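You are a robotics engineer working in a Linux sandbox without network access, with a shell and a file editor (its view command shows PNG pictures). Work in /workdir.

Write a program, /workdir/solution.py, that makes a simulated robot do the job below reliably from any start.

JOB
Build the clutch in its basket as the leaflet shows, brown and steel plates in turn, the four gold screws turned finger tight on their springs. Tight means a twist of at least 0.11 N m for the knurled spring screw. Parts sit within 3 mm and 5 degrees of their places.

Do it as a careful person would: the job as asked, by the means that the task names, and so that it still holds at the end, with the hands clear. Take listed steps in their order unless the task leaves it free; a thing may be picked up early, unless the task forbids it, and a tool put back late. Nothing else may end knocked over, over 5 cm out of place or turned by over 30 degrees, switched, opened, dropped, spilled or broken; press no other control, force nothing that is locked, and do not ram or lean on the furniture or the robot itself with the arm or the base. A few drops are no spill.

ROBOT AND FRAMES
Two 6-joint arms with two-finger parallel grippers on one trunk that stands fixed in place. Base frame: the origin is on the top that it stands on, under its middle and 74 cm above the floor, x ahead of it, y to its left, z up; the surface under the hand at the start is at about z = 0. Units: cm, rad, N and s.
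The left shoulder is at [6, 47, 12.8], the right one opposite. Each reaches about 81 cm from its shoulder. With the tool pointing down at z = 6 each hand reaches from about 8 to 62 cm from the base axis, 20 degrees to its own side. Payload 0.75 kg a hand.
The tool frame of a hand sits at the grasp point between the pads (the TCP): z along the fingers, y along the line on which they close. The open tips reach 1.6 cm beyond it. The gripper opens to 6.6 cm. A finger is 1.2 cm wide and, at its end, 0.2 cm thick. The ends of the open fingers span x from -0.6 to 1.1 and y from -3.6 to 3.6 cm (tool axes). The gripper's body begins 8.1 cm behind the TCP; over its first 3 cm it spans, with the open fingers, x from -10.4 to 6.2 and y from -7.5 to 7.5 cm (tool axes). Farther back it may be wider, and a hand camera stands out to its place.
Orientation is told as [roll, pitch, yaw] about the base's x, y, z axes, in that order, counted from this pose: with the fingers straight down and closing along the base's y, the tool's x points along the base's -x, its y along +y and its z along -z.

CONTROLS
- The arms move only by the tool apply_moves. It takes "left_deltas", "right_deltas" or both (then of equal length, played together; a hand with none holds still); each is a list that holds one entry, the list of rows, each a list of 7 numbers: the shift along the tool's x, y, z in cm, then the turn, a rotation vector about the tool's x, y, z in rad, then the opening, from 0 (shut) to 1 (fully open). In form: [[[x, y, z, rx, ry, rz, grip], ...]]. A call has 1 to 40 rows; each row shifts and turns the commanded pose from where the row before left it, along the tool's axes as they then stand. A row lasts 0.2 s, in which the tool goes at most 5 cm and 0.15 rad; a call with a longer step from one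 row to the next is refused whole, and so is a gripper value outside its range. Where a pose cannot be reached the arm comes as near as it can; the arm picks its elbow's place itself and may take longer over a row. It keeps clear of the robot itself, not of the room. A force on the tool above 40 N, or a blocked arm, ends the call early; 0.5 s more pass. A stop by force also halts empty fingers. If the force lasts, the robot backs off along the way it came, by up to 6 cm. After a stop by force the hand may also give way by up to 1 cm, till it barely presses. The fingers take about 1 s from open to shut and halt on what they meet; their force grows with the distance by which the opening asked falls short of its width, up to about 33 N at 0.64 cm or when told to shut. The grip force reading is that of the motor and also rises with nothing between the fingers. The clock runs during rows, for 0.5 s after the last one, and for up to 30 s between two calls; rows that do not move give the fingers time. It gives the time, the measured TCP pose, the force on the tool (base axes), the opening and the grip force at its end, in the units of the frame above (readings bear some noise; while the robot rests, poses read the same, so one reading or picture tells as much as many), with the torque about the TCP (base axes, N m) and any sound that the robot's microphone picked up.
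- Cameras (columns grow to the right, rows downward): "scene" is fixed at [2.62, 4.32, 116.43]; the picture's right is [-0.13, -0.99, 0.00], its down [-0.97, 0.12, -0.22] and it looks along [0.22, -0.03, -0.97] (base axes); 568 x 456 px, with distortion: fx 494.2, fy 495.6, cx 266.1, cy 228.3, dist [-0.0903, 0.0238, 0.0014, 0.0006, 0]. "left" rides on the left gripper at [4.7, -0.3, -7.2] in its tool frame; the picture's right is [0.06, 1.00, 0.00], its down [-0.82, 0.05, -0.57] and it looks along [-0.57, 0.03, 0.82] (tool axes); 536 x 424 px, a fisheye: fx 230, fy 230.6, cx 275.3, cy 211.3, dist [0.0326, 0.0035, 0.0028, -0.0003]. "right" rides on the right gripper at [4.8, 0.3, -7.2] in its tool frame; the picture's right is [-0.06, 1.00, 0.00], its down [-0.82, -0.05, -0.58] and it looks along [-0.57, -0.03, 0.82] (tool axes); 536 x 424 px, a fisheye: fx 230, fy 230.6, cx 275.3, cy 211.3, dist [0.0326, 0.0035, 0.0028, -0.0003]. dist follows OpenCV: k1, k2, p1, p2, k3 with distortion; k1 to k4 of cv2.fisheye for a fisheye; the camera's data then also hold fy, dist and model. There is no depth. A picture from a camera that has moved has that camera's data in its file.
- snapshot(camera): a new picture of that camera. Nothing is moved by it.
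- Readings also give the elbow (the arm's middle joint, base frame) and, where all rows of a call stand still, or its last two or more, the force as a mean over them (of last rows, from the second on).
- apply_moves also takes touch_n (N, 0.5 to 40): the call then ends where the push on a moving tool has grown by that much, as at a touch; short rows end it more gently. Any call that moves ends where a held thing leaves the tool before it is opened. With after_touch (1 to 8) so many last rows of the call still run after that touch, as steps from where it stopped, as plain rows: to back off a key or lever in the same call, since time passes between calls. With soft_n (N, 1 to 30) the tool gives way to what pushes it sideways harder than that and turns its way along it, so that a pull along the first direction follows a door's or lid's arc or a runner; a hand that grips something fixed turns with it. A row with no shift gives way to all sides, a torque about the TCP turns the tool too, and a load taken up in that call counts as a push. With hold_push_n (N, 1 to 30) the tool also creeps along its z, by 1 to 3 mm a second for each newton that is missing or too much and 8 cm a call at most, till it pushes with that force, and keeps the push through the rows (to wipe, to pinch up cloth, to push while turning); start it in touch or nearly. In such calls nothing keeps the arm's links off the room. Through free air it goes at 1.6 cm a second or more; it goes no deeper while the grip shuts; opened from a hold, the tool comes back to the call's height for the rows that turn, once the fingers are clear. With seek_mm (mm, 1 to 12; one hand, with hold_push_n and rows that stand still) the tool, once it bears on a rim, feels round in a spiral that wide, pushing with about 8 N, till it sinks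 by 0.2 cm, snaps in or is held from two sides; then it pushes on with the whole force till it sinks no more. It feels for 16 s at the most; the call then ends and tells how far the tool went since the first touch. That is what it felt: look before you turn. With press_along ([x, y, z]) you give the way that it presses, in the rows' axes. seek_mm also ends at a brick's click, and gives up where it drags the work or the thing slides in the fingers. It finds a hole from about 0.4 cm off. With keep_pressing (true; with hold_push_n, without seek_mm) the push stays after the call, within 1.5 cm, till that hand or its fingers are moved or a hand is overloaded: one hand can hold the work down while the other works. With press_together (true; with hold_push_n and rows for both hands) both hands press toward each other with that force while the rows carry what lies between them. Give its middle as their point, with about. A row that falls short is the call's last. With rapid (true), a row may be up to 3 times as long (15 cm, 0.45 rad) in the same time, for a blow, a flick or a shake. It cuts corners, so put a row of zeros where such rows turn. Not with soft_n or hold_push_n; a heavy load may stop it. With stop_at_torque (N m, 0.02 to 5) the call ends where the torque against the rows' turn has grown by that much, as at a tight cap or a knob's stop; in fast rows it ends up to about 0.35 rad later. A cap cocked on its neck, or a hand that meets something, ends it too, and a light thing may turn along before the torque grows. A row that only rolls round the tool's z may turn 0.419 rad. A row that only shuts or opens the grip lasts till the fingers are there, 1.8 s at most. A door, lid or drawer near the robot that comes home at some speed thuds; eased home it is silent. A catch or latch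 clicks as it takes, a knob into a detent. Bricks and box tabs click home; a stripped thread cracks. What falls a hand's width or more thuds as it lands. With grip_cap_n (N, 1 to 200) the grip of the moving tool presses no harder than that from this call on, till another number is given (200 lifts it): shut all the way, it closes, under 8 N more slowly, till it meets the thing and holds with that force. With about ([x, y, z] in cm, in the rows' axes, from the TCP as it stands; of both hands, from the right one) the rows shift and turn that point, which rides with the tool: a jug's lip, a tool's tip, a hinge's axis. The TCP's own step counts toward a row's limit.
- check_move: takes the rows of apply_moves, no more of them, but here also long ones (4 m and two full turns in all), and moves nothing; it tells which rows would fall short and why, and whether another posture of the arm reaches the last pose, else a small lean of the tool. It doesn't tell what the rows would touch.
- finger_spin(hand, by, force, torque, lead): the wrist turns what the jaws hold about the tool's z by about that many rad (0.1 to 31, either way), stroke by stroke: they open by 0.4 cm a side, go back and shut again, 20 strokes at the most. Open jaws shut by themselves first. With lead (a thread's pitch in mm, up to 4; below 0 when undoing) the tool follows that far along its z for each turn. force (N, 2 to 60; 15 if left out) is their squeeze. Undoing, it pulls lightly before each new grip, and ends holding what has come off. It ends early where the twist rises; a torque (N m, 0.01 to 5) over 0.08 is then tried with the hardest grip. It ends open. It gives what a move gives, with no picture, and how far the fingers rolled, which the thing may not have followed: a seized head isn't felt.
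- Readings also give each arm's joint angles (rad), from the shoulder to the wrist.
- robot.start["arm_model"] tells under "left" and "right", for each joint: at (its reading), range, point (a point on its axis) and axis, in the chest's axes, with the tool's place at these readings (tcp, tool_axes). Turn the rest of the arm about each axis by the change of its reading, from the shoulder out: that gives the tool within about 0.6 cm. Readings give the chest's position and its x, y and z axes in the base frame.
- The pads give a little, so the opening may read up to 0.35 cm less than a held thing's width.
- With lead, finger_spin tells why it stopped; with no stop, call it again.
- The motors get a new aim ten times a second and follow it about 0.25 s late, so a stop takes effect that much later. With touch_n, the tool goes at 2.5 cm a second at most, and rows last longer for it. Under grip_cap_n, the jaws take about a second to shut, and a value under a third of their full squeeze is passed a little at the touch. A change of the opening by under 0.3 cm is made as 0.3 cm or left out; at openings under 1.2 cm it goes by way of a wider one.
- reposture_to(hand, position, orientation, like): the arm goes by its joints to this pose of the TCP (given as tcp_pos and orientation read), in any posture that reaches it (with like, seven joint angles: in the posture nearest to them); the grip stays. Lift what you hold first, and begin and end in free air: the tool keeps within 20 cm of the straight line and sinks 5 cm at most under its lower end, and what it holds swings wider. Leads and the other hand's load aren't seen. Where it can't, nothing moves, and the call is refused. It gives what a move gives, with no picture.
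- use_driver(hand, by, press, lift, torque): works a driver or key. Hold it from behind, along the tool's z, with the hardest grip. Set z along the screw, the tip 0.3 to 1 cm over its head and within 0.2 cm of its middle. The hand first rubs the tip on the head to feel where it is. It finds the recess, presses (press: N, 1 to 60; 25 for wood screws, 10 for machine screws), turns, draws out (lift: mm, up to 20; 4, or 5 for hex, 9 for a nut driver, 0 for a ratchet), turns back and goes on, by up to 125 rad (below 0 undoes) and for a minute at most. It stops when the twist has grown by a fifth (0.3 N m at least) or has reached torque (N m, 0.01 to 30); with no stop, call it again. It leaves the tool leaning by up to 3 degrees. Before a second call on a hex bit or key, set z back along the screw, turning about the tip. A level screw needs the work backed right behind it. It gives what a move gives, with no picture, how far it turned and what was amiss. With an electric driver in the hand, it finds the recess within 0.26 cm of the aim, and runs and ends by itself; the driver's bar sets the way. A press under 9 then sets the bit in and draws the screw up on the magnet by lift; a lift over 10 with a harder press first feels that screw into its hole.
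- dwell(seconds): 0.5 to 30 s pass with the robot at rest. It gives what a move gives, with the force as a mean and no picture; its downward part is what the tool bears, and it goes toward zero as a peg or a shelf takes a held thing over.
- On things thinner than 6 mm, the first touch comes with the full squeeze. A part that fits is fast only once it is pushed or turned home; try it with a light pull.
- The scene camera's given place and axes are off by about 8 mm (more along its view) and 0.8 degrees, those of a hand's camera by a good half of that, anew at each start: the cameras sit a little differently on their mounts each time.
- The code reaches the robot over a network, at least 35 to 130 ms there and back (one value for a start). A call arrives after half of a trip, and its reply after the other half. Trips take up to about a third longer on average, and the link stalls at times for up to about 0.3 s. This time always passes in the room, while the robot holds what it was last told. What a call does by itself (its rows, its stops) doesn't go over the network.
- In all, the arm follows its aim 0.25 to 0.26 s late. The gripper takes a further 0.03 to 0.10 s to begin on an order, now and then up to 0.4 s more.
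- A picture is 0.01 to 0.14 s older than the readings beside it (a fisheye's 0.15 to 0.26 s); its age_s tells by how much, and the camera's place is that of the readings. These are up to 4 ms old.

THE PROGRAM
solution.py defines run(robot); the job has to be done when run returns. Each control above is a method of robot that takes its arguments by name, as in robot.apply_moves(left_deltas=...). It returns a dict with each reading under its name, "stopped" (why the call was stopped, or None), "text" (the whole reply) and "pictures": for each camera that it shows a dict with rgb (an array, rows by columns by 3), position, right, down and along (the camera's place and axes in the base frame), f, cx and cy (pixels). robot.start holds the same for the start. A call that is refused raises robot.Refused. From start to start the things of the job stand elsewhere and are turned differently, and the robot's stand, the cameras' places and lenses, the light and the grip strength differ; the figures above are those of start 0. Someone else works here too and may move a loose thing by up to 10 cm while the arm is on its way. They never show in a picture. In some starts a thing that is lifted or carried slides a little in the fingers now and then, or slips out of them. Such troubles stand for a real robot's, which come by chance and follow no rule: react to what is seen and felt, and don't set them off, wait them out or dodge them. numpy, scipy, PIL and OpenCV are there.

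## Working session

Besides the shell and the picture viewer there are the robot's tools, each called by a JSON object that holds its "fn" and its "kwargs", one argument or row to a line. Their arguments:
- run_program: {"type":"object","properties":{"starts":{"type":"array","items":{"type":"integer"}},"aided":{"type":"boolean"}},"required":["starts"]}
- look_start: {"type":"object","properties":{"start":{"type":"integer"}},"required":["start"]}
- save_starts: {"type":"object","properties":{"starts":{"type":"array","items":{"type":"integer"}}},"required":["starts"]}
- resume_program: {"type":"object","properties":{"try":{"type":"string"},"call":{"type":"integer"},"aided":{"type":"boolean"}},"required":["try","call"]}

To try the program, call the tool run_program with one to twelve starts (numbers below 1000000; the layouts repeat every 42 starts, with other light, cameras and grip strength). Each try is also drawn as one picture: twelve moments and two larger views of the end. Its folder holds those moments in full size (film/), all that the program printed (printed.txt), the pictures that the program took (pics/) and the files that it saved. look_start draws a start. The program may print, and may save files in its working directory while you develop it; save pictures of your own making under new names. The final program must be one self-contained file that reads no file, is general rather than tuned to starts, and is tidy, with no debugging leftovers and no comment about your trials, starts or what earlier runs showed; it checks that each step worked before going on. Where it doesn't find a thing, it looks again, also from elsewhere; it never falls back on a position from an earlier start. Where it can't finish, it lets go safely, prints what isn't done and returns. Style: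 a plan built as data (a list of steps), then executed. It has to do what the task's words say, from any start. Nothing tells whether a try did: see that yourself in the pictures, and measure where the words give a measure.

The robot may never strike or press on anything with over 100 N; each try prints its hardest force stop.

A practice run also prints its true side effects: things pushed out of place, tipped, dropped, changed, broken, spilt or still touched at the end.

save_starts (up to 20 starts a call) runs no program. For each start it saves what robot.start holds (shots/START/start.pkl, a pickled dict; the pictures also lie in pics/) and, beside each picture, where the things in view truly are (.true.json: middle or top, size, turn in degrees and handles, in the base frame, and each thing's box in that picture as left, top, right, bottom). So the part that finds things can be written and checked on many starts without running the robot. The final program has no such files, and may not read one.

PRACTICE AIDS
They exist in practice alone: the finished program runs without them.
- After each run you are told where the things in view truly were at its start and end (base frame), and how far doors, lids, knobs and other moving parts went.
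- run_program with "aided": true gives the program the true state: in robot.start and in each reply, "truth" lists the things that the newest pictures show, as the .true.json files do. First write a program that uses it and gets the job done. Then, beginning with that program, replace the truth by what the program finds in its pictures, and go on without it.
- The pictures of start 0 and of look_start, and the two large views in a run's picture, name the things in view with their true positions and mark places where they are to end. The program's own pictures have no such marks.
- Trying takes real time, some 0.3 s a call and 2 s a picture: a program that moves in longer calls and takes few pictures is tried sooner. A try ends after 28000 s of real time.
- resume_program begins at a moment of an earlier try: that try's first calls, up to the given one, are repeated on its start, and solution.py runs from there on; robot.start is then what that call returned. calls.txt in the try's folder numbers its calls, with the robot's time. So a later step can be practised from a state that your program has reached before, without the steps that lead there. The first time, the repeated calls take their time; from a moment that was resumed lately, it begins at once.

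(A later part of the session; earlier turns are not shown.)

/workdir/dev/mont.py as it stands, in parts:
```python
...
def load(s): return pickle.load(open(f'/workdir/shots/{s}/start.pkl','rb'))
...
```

```bash
cd /workdir; ls runs/005_start0 | tr '\n' ' '; head -c 2500 runs/005_start0/printed.txt | tail -c 300; grep -n -A22 '^t: ' runs/005_start0/printed.txt | head -30| cut -c1-600; head -5 runs/005_start0/calls.txt | cut -c1-300; cat > dev/view.py <<'E'
import pickle,sys,cv2,numpy as np
def mont(ims,cols,out,scale=1):
    ims=[cv2.resize(i,None,fx=scale,fy=scale,interpolation=cv2.INTER_CUBIC if scale>1 else cv2.INTER_AREA) if scale!=1 else i for i in ims]
    h=max(i.shape[0] for i in ims);w=max(i.shape[1] for i in ims)
    ims=[cv2.copyMakeBorder(i,0,h-i.shape[0],0,w-i.shape[1],0) for i in ims]
    while len(ims)%cols: ims.append(np.zeros_like(ims[0]))
    cv2.imwrite(out,np.vstack([np.hstack(ims[i:i+cols]) for i in range(0,len(ims),cols)]))
def ld(f): return pickle.load(open(f,'rb'))
E
python3 - <<'E'
import sys; sys.path.insert(0,'/workdir/dev')
from view import *
mont([ld(f'/workdir/runs/005_start0/leaf{k}.pkl')['rgb'][::-1,::-1,::-1] for k in range(6)],3,'/workdir/dev/a.png')
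E
```

```text
calls.txt film film.png l0.pkl l1.pkl l2.pkl l3.pkl l4.pkl l5.pkl leaf0.pkl leaf1.pkl leaf2.pkl leaf3.pkl leaf4.pkl leaf5.pkl pics printed.txt r0.pkl r1.pkl r10.pkl r11.pkl r12.pkl r13.pkl r14.pkl r15.pkl r16.pkl r17.pkl r18.pkl r19.pkl r2.pkl r3.pkl r4.pkl r5.pkl r6.pkl r7.pkl r8.pkl r9.pkl solution.py ': [0.0, 26.5]}]
left go [30 30 25] err [-0.01 -0.47 -0.06] [-0.   0.1  0.3] F [5.9, -5.2, 4.4] t 1.4 None pics []
t: 1.4
left_tcp_pos: [29.99, 29.53, 24.94]
left_orientation: [0.0, 0.002, 0.006]
left_force: [5.9, -5.2, 4.4]
left_torque: [0.06, 0.07, 0.15]
left_grip_width: 6.6
left_gripper_force: 0.3:t: 1.4
4-left_tcp_pos: [29.99, 29.53, 24.94]
5-left_orientation: [0.0, 0.002, 0.006]
6-left_force: [5.9, -5.2, 4.4]
7-left_torque: [0.06, 0.07, 0.15]
8-left_grip_width: 6.6
9-left_gripper_force: 0.1
10-left_joint angles: [0.628, -0.204, 0.0, 1.724, 0.002, 1.623, 0.634]
11-left_elbow: [5.8, 47.09, 43.38]
12-right_tcp_pos: [32.69, -12.93, 24.76]
13-right_orientation: [-0.017, 0.016, 0.007]
14-right_force: [-5.1, -6.2, -4.8]
15-right_torque: [0.05, -0.12, -0.02]
16-right_grip_width: 6.6
17-right_gripper_force: 0.1
18-right_joint angles: [0.906, 0.284, 0.0, 1.126, 0.0, 1.756, 0.897]
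19-right_elbow: [14.74, -35.89, 39.91]
20-left joints allow a turn about the tool's z of: [3.665, -2.443]
21-chest position: [-0.01, -0.01, 12.8]
22-chest axes: [[1.0, 0.0, 0.0], [0.0, 1.0, 0.0], [0.0, 0.0, 1.0]] dict_keys(['stopped', 'text', 't', 'left_tcp_pos', 'left_orientation', 'left_force', 'left_torque', 'left_grip_width', 'left_gripper_force', 'left_joint angles', 'left_elbow', 'right_tcp_pos', 'right_orientation', 'right_force', 'right_torque', 'right_grip_width', 'right_gripper_force', 'right_joint angles', 'right_elbow', "left joints allow a turn about the tool's z of", 'chest position', 'chest axes', 'truth', 'pictures']) 0.6118543148040771
23-right go [50  0 26] err [ 0.11 -0.36 -0.16] [ 0.2  0.9 -0.3] F [-3.9, -9.5, -2.8] t 3.4 None pics []
24-right go [45  0 17] err [ 0.    0.   -1.17] [-1.   0.7 -0. ] F [8.7, 15.9, -0.1] t 4.8 None pics []
25-right go [ 50 -10  26] err [ 0.01  0.13 -0.69] [-0.3  0.3 -0.1] F [8.8, 11.2, 3.4] t 6.2 None pics []
1 1.4 s apply_moves
2 3.4 s apply_moves
3 3.5 s snapshot
4 4.8 s apply_moves
5 4.8 s snapshot
```

View /workdir/dev/a.png

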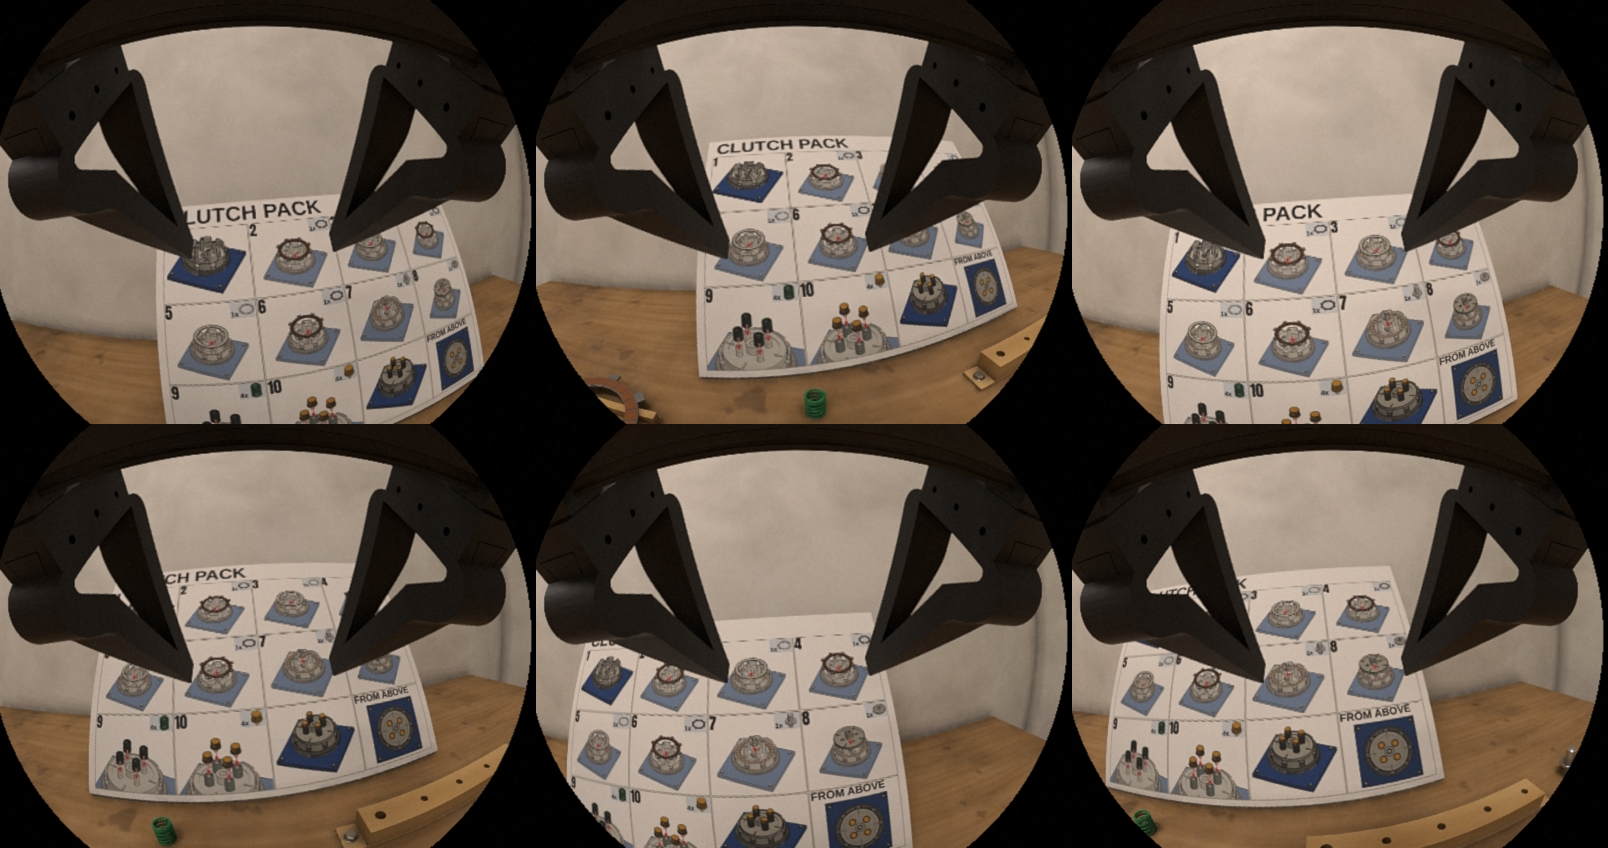

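```bash
cd /workdir; python3 - <<'E'
import sys; sys.path.insert(0,'/workdir/dev')
from view import *
L=lambda n: ld(f'/workdir/runs/005_start0/{n}.pkl')['rgb'][::-1,::-1,::-1]
mont([L(f'r{k}')[150:424,110:420] for k in (1,2,3,4,5,6)],3,'/workdir/dev/a.png',2)
mont([L(f'r{k}')[150:424,110:420] for k in (10,11,12,14,15,17)]+[L(f'l{k}')[150:424,110:420] for k in (1,3,4)],3,'/workdir/dev/b.png',1.8)
E
```

```text
(no output)
```

View /workdir/dev/a.png

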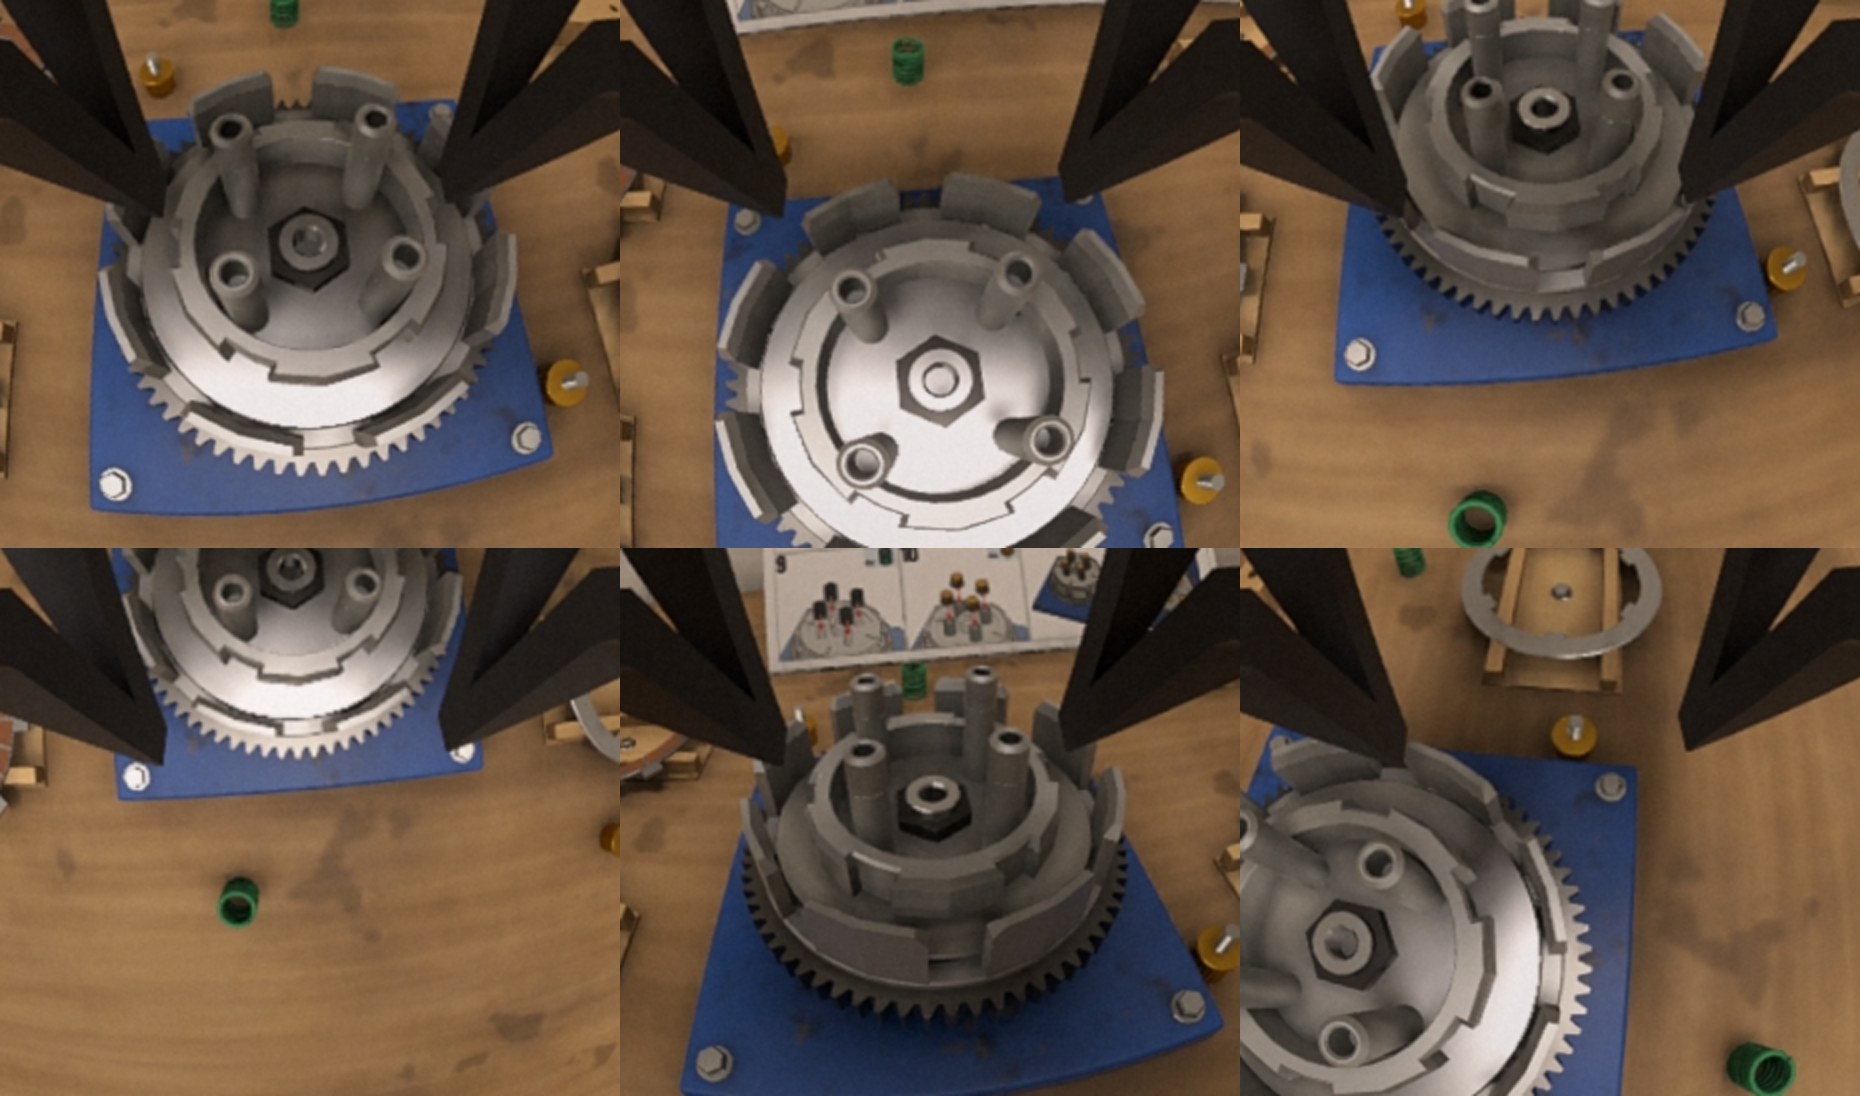

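View /workdir/dev/b.png

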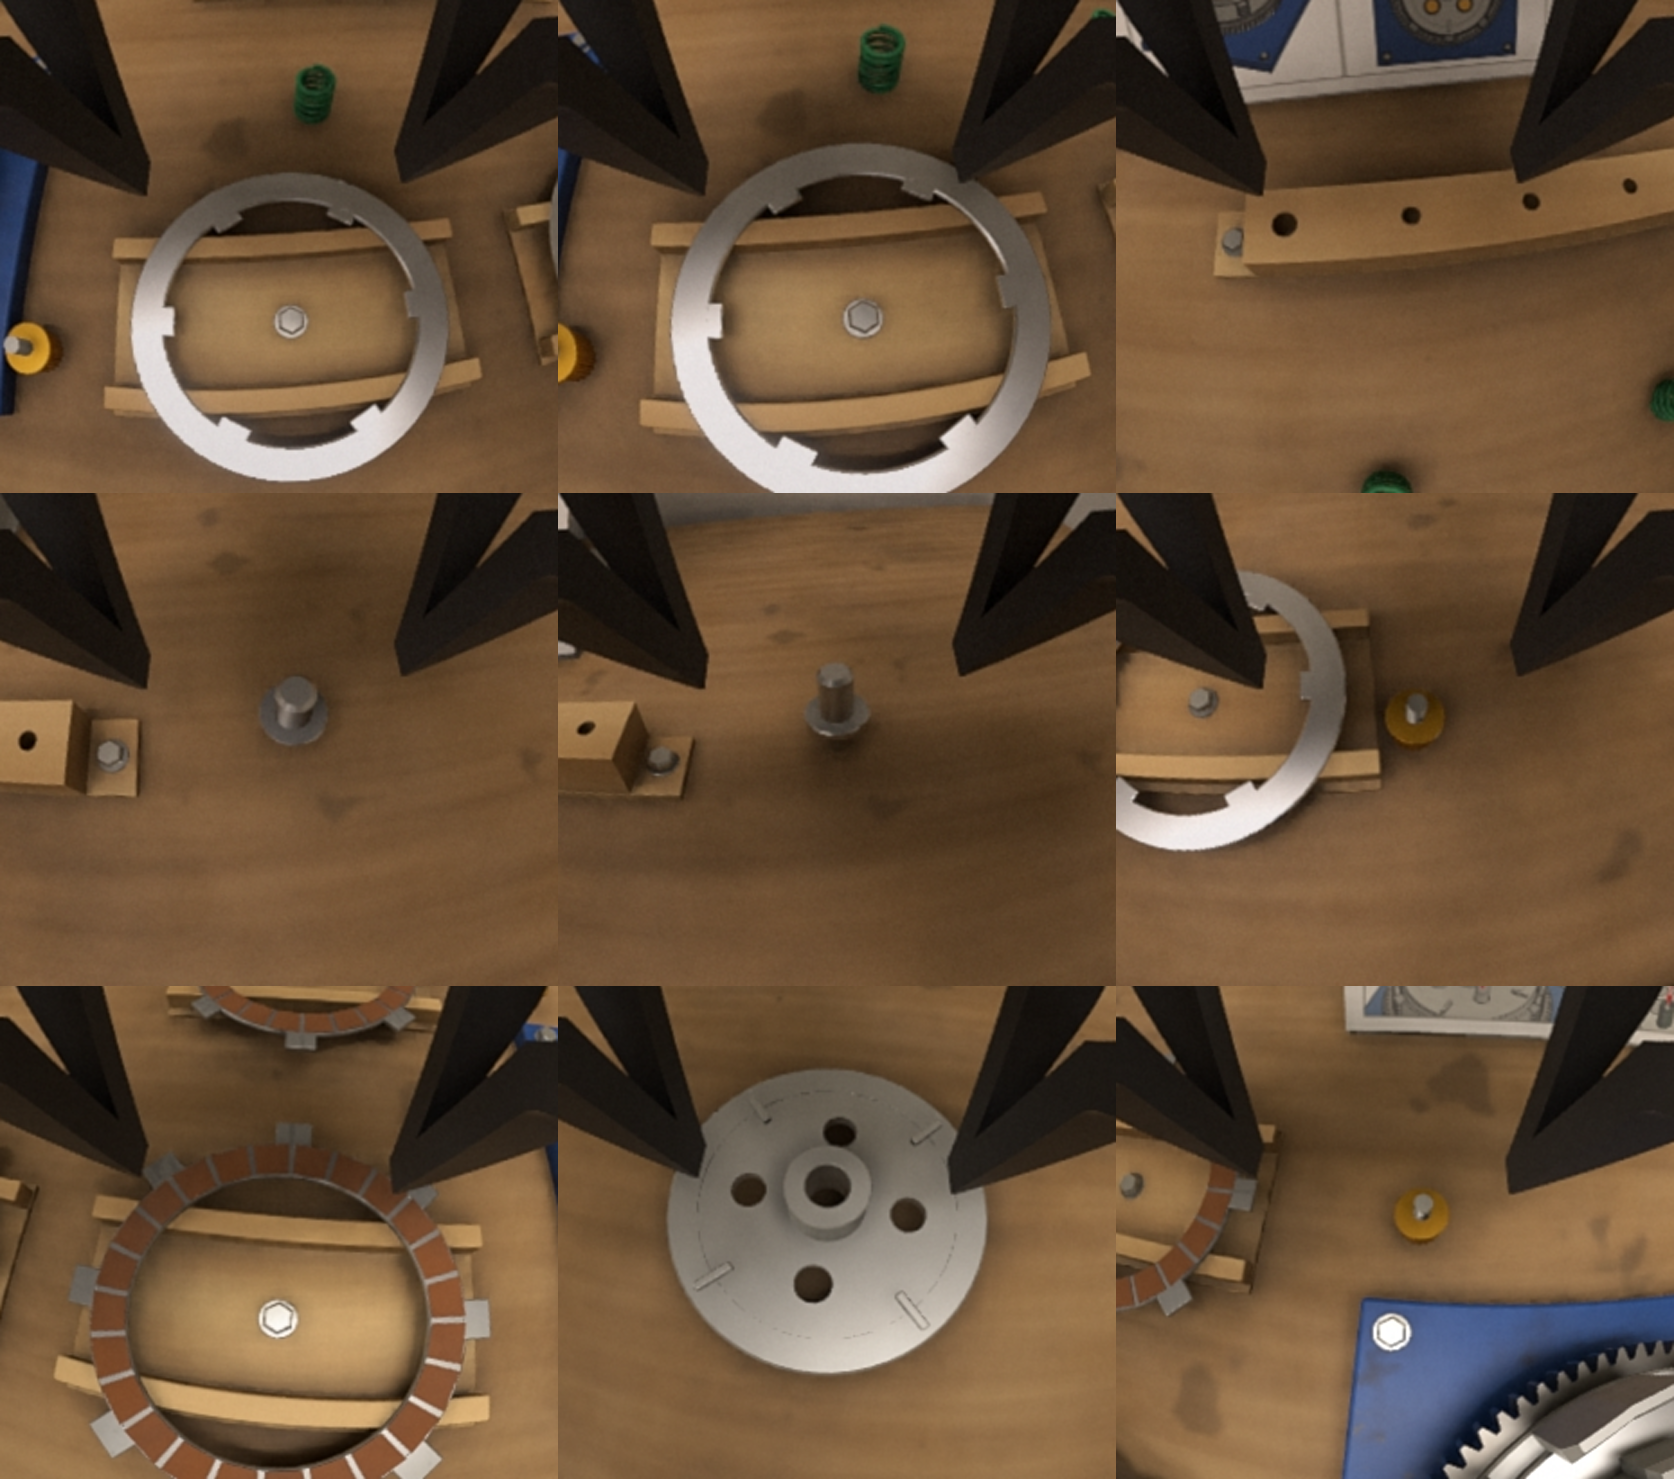

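```bash
cd /workdir
cat > dev/cam.py <<'E'
import numpy as np, cv2, pickle
from scipy.spatial.transform import Rotation as Rot
from scipy import ndimage as ndi
from scipy.optimize import least_squares
class Cam:
    def __init__(s,p):
        s.p=p; s.rgb=p['rgb']; s.C=np.array(p['position'],float)
        R=np.array([p['right'],p['down'],p['along']],float).T
        u,_,v=np.linalg.svd(R); s.R=u@v
        s.f=np.array([p['f'],p['fy']]); s.c=np.array([p['cx'],p['cy']]); s.k=np.array(p['dist'],float)
        s.C0=s.C.copy(); s.R0=s.R.copy()
    def pc(s,Q):
        r=np.hypot(Q[...,0],Q[...,1])+1e-12; t=np.arctan2(r,Q[...,2]); t2=t*t; k=s.k
        td=t*(1+t2*(k[0]+t2*(k[1]+t2*(k[2]+t2*k[3]))))
        return Q[...,:2]*(td/r)[...,None]*s.f+s.c
    def proj(s,P,C=None,R=None):
        return s.pc((np.asarray(P,float)-(s.C if C is None else C))@(s.R if R is None else R))
    def rayc(s,uv):
        m=(np.asarray(uv,float)-s.c)/s.f; td=np.hypot(m[...,0],m[...,1])+1e-12; t=td.copy(); k=s.k
        for _ in range(8):
            t2=t*t; t=td/(1+t2*(k[0]+t2*(k[1]+t2*(k[2]+t2*k[3]))))
        return np.concatenate([m*(np.sin(t)/td)[...,None],np.cos(t)[...,None]],-1)
    def ray(s,uv): return s.rayc(uv)@s.R.T
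    def hit(s,uv,z):
        d=s.ray(uv); return s.C+d*((z-s.C[2])/d[...,2])[...,None]
    def top(s,c,half,z,res=0.025):
        g=np.arange(-half,half+1e-9,res); X,Y=np.meshgrid(c[0]-g,c[1]-g,indexing='ij')
        uv=s.proj(np.stack([X,Y,np.full_like(X,z)],-1)).astype(np.float32)
        return cv2.remap(s.rgb,uv[...,0],uv[...,1],cv2.INTER_CUBIC)
def LC(f): return Cam(pickle.load(open(f,'rb')))
E
python3 - <<'E'
import sys; sys.path.insert(0,'/workdir/dev')
from view import *; from cam import *
ims=[]
for k in (0,1,2,3,5,7):
    c=LC(f'/workdir/runs/005_start0/r{k}.pkl'); ims.append(c.top((31,0),12,1.2,0.05)[:,:,::-1])
mont(ims,3,'/workdir/dev/a.png')
E
```

```text
(no output)
```

View /workdir/dev/a.png

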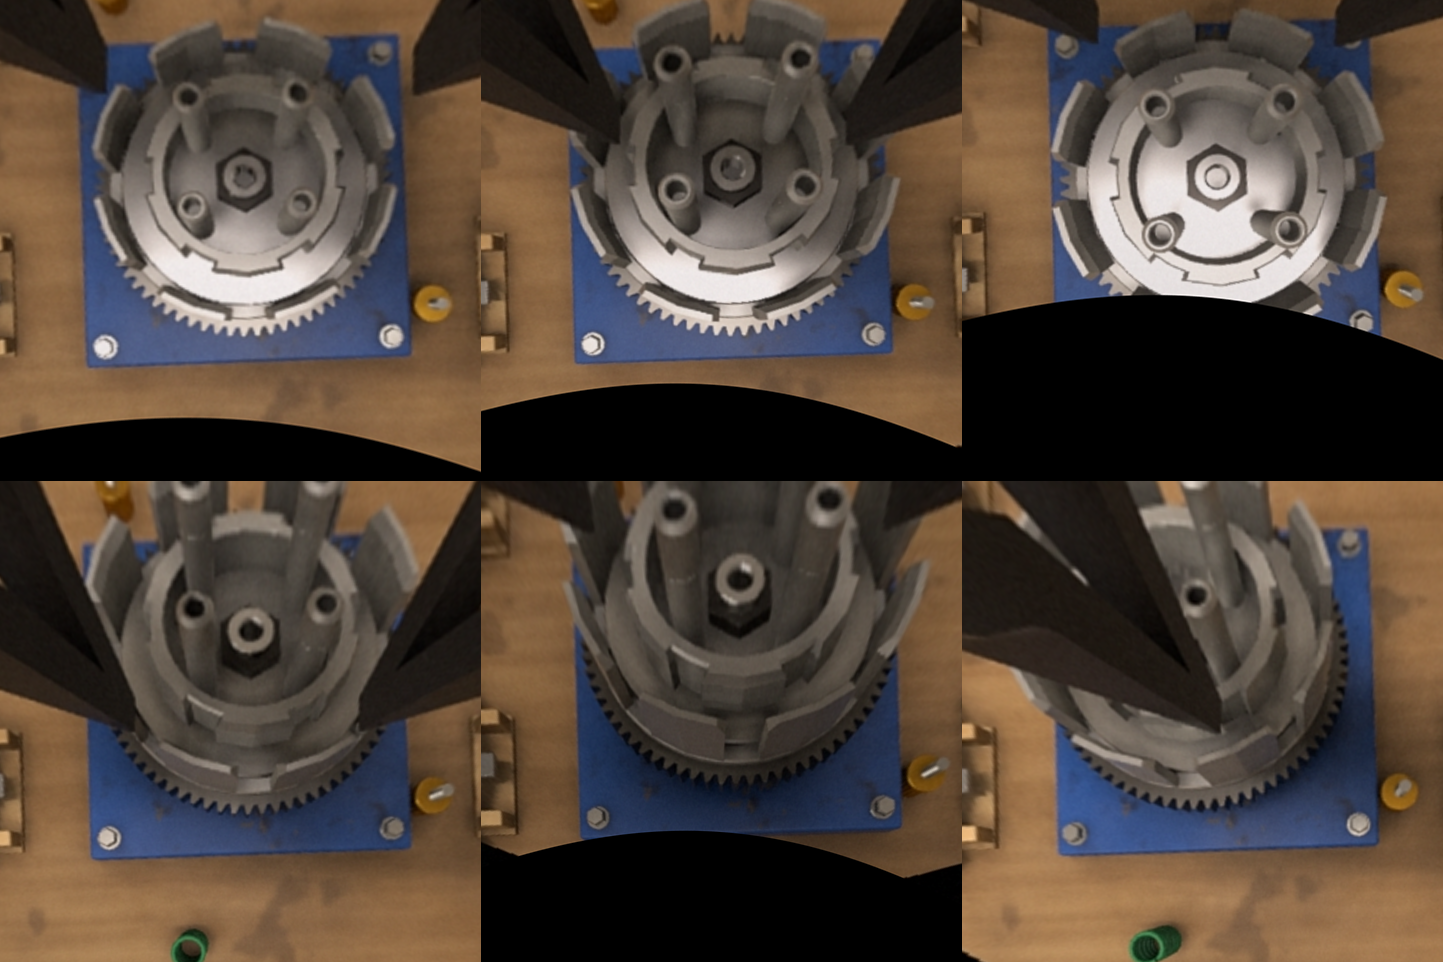

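```bash
cd /workdir; cat > dev/ba0.py <<'E'
import sys; sys.path.insert(0,'/workdir/dev')
from view import *; from cam import *
lab={0:dict(cFR=(397,37),cNR=(410,355),cNL=(87,367),bFR=(381,52),bNR=(391,336),bNL=(105,347),pFL=(187,96),pFR=(296,93),pNL=(191,205),pNR=(301,202),m=(243,175)),
1:dict(cFR=(877,37),cNR=(892,351),cNL=(575,363),bNR=(872,334),bNL=(592,343),pFL=(672,61),pFR=(798,58),pNL=(677,188),pNR=(803,185),m=(731,167)),
2:dict(cFL=(1048,25),bFL=(1066,45),bNR=(1361,321),pFL=(1156,105),pFR=(1285,100),pNL=(1159,233),pNR=(1288,229),m=(1215,176)),
3:dict(cFL=(83,546),cNL=(92,859),cNR=(411,848),bNL=(108,837),bNR=(392,828),pNL=(193,608),pNR=(326,604),m=(251,631)),
5:dict(bNL=(597,817),bNR=(883,806),pNL=(674,510),pNR=(828,499),m=(741,579)),
7:dict(cNL=(1058,854),cNR=(1379,843),cFR=(1368,530),bNL=(1074,833),bNR=(1358,824),bFR=(1349,543),pNR=(1196,596))}
cams={k:LC(f'/workdir/runs/005_start0/r{k}.pkl') for k in lab}
obs=[]
for k,d in lab.items():
    for n,(X,Y) in d.items():
        P=np.array([43-(Y%481)*.05,12-(X%481)*.05,1.2]); obs.append((k,n,cams[k].proj(P)))
ks=list(lab)
def pt(n,q):
    if n=='m': return np.array([0,0,q[4]])
    sx=1 if n[1]=='F' else -1; sy=1 if n[2]=='L' else -1
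    a,z={'c':(8,1.2),'b':(q[0],q[1]),'p':(q[2],q[3])}[n[0]]
    return np.array([sx*a,sy*a,z])
O=np.array([32.5,0,0])
def f(x):
    r=[]
    for k,n,uv in obs:
        i=5+6*ks.index(k); c=cams[k]
        r+=list(c.proj(O+pt(n,x),c.C+x[i:i+3],Rot.from_rotvec(x[i+3:i+6]).as_matrix()@c.R)-uv)
    return np.array(r)
s=least_squares(f,np.r_[7,1.6,2,7,4,np.zeros(36)])
print(s.x[:5],s.fun.std())
for j,k in enumerate(ks):
    i=5+6*j; print(k,cams[k].C,s.x[i:i+3].round(2),np.degrees(s.x[i+3:i+6]).round(2))
    cams[k].C=cams[k].C+s.x[i:i+3]-O; cams[k].R=Rot.from_rotvec(s.x[i+3:i+6]).as_matrix()@cams[k].R
pickle.dump(cams,open('/workdir/dev/cams0.pkl','wb'))
E
python3 dev/ba0.py
```

```text
[7.00829526 1.43034083 1.80535493 8.61393481 5.41129636] 0.3729876045956813
0 [28.36  0.08 23.38] [-0.88  0.2  -0.2 ] [ 0.27 -1.08 -1.99]
1 [28.51  0.33 17.6 ] [-0.85  0.51  0.22] [-0.07 -0.91 -2.09]
2 [33.09  0.11 18.38] [-1.56  0.51 -0.14] [ 0.1  -0.61 -1.67]
3 [23.31  0.6  17.45] [-0.13  0.45 -0.01] [ 0.41 -0.97 -1.87]
5 [22.5   0.39 15.24] [-0.87  0.58  0.01] [ 1.56  0.03 -1.66]
7 [23.14 -5.65 17.65] [-0.54  0.74 -0.09] [ 0.39 -1.02 -1.78]
```

```bash
cd /workdir; cat >> dev/ba0.py <<'E'
def f2(x):
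    return np.r_[f(x), np.concatenate([(x[5+6*j:8+6*j]-x[5:8])/0.1 for j in range(1,6)])]
s=least_squares(f2,np.r_[7,1.6,2,7,4,np.zeros(36)])
E
python3 - <<'E'
import re
src=open('/workdir/dev/ba0.py').read()
a,b=src.split("s=least_squares(f,")
exec(a)
for w in (0.3,0.1):
  def f2(x): return np.r_[f(x), np.concatenate([(x[5+6*j:8+6*j]-x[5:8])/w*.4 for j in range(1,6)])]
  s=least_squares(f2,np.r_[7,1.6,2,7,4,np.zeros(36)])
  print(s.x[:5],f(s.x).std())
  for j,k in enumerate(ks):
    i=5+6*j; print(k,cams[k].C,s.x[i:i+3].round(2),np.degrees(s.x[i+3:i+6]).round(2))
E
```

```text
[7.01141882 1.41927442 1.80796804 8.59944069 5.40121317] 0.37612086482380513
0 [28.36  0.08 23.38] [-0.88  0.24 -0.2 ] [ 0.17 -1.06 -2.02]
1 [28.51  0.33 17.6 ] [-0.86  0.51  0.21] [-0.07 -0.94 -2.08]
2 [33.09  0.11 18.38] [-1.55  0.51 -0.14] [ 0.12 -0.59 -1.67]
3 [23.31  0.6  17.45] [-0.17  0.45 -0.02] [ 0.39 -1.1  -1.87]
5 [22.5   0.39 15.24] [-0.9   0.57 -0.01] [ 1.58 -0.07 -1.64]
7 [23.14 -5.65 17.65] [-0.57  0.71 -0.12] [ 0.49 -1.13 -1.77]
[7.02629318 1.36890999 1.81934366 8.53389359 5.349484  ] 0.45090034413152463
0 [28.36  0.08 23.38] [-0.91  0.36 -0.18] [-0.17 -1.08 -2.11]
1 [28.51  0.33 17.6 ] [-0.91  0.51  0.18] [-0.06 -1.07 -2.07]
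2 [33.09  0.11 18.38] [-1.52  0.49 -0.15] [ 0.22 -0.4  -1.7 ]
3 [23.31  0.6  17.45] [-0.38  0.49 -0.09] [ 0.29 -1.79 -1.87]
5 [22.5   0.39 15.24] [-0.96  0.55 -0.07] [ 1.66 -0.25 -1.55]
7 [23.14 -5.65 17.65] [-0.71  0.59 -0.21] [ 0.89 -1.58 -1.71]
```

```bash
cd /workdir; python3 - <<'E'
import sys; sys.path.insert(0,'/workdir/dev')
from view import *; from cam import *
cams=pickle.load(open('dev/cams0.pkl','rb'))
ims=[]
for z in (5.0,5.6,6.2):
    a=[cv2.cvtColor(cams[k].top((0,0),7.5,z,0.025),cv2.COLOR_RGB2GRAY) for k in (2,1,3)]
    a=[np.clip(128+ (x-cv2.GaussianBlur(x.astype(float),(0,0),8))*3,0,255).astype(np.uint8) for x in a]
    ims.append(np.dstack(a))
mont(ims,3,'dev/a.png')
c=cams[5]; cv2.imwrite('dev/b.png',cv2.resize(c.rgb[::-1,::-1,::-1][190:400,150:370],None,fx=5,fy=5,interpolation=cv2.INTER_CUBIC))
E
```

```text
(no output)
```

View /workdir/dev/a.png

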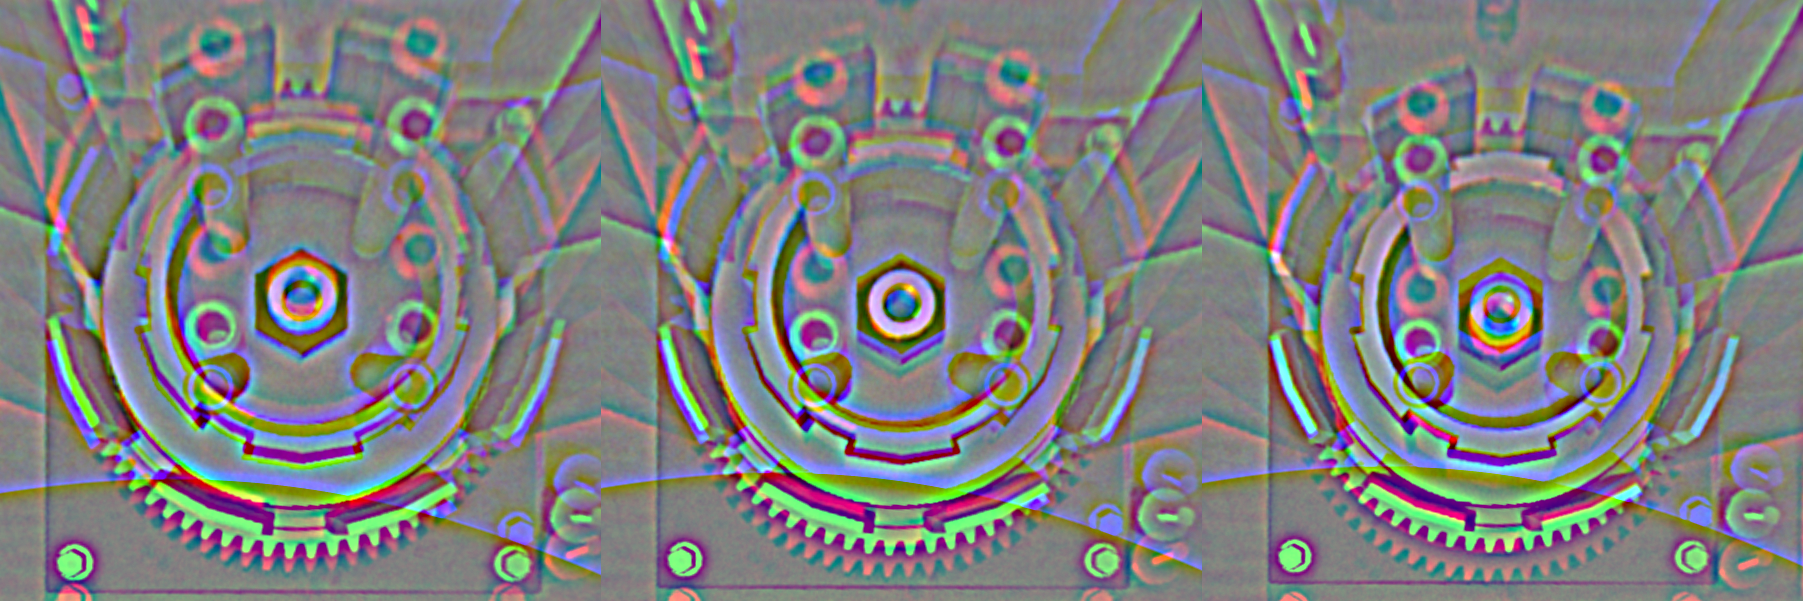

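View /workdir/dev/b.png

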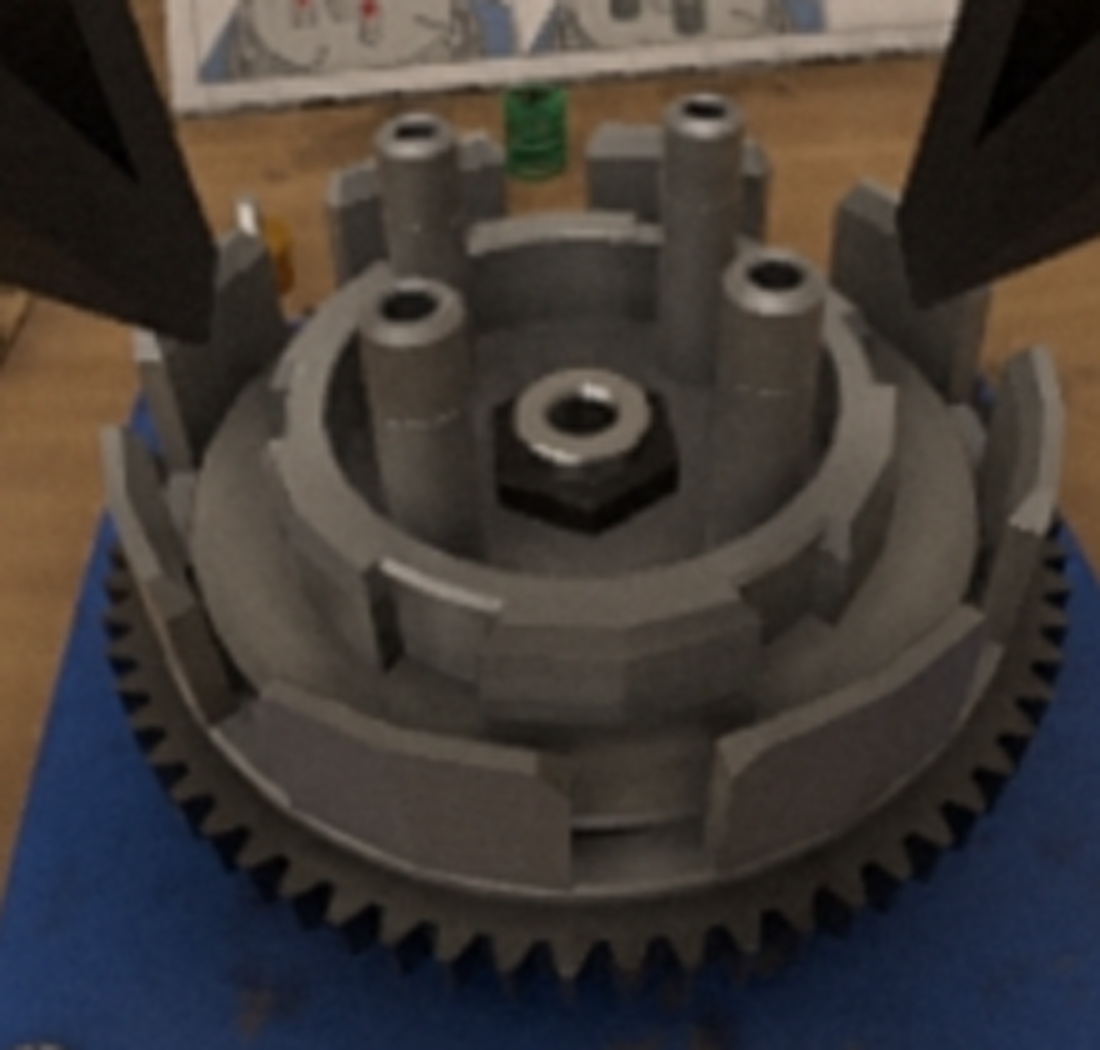

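```bash
cd /workdir; python3 - <<'E'
import sys; sys.path.insert(0,'/workdir/dev')
from view import *; from cam import *
cams=pickle.load(open('dev/cams0.pkl','rb'))
def grid(im,half,res):
    im=im[:,:,::-1].copy()
    for v in np.arange(-int(half),int(half)+1):
        p=int(round((half-v)/res))
        cv2.line(im,(p,0),(p,8),(0,255,255));cv2.line(im,(0,p),(8,p),(0,255,255))
    return im
mont([grid(cams[2].top((0,0),7.5,6.1,0.0166667),7.5,0.0166667),grid(cams[1].top((0,0),7.5,2.4,0.0166667),7.5,0.0166667)],2,'dev/a.png')
E
```

```text
(no output)
```

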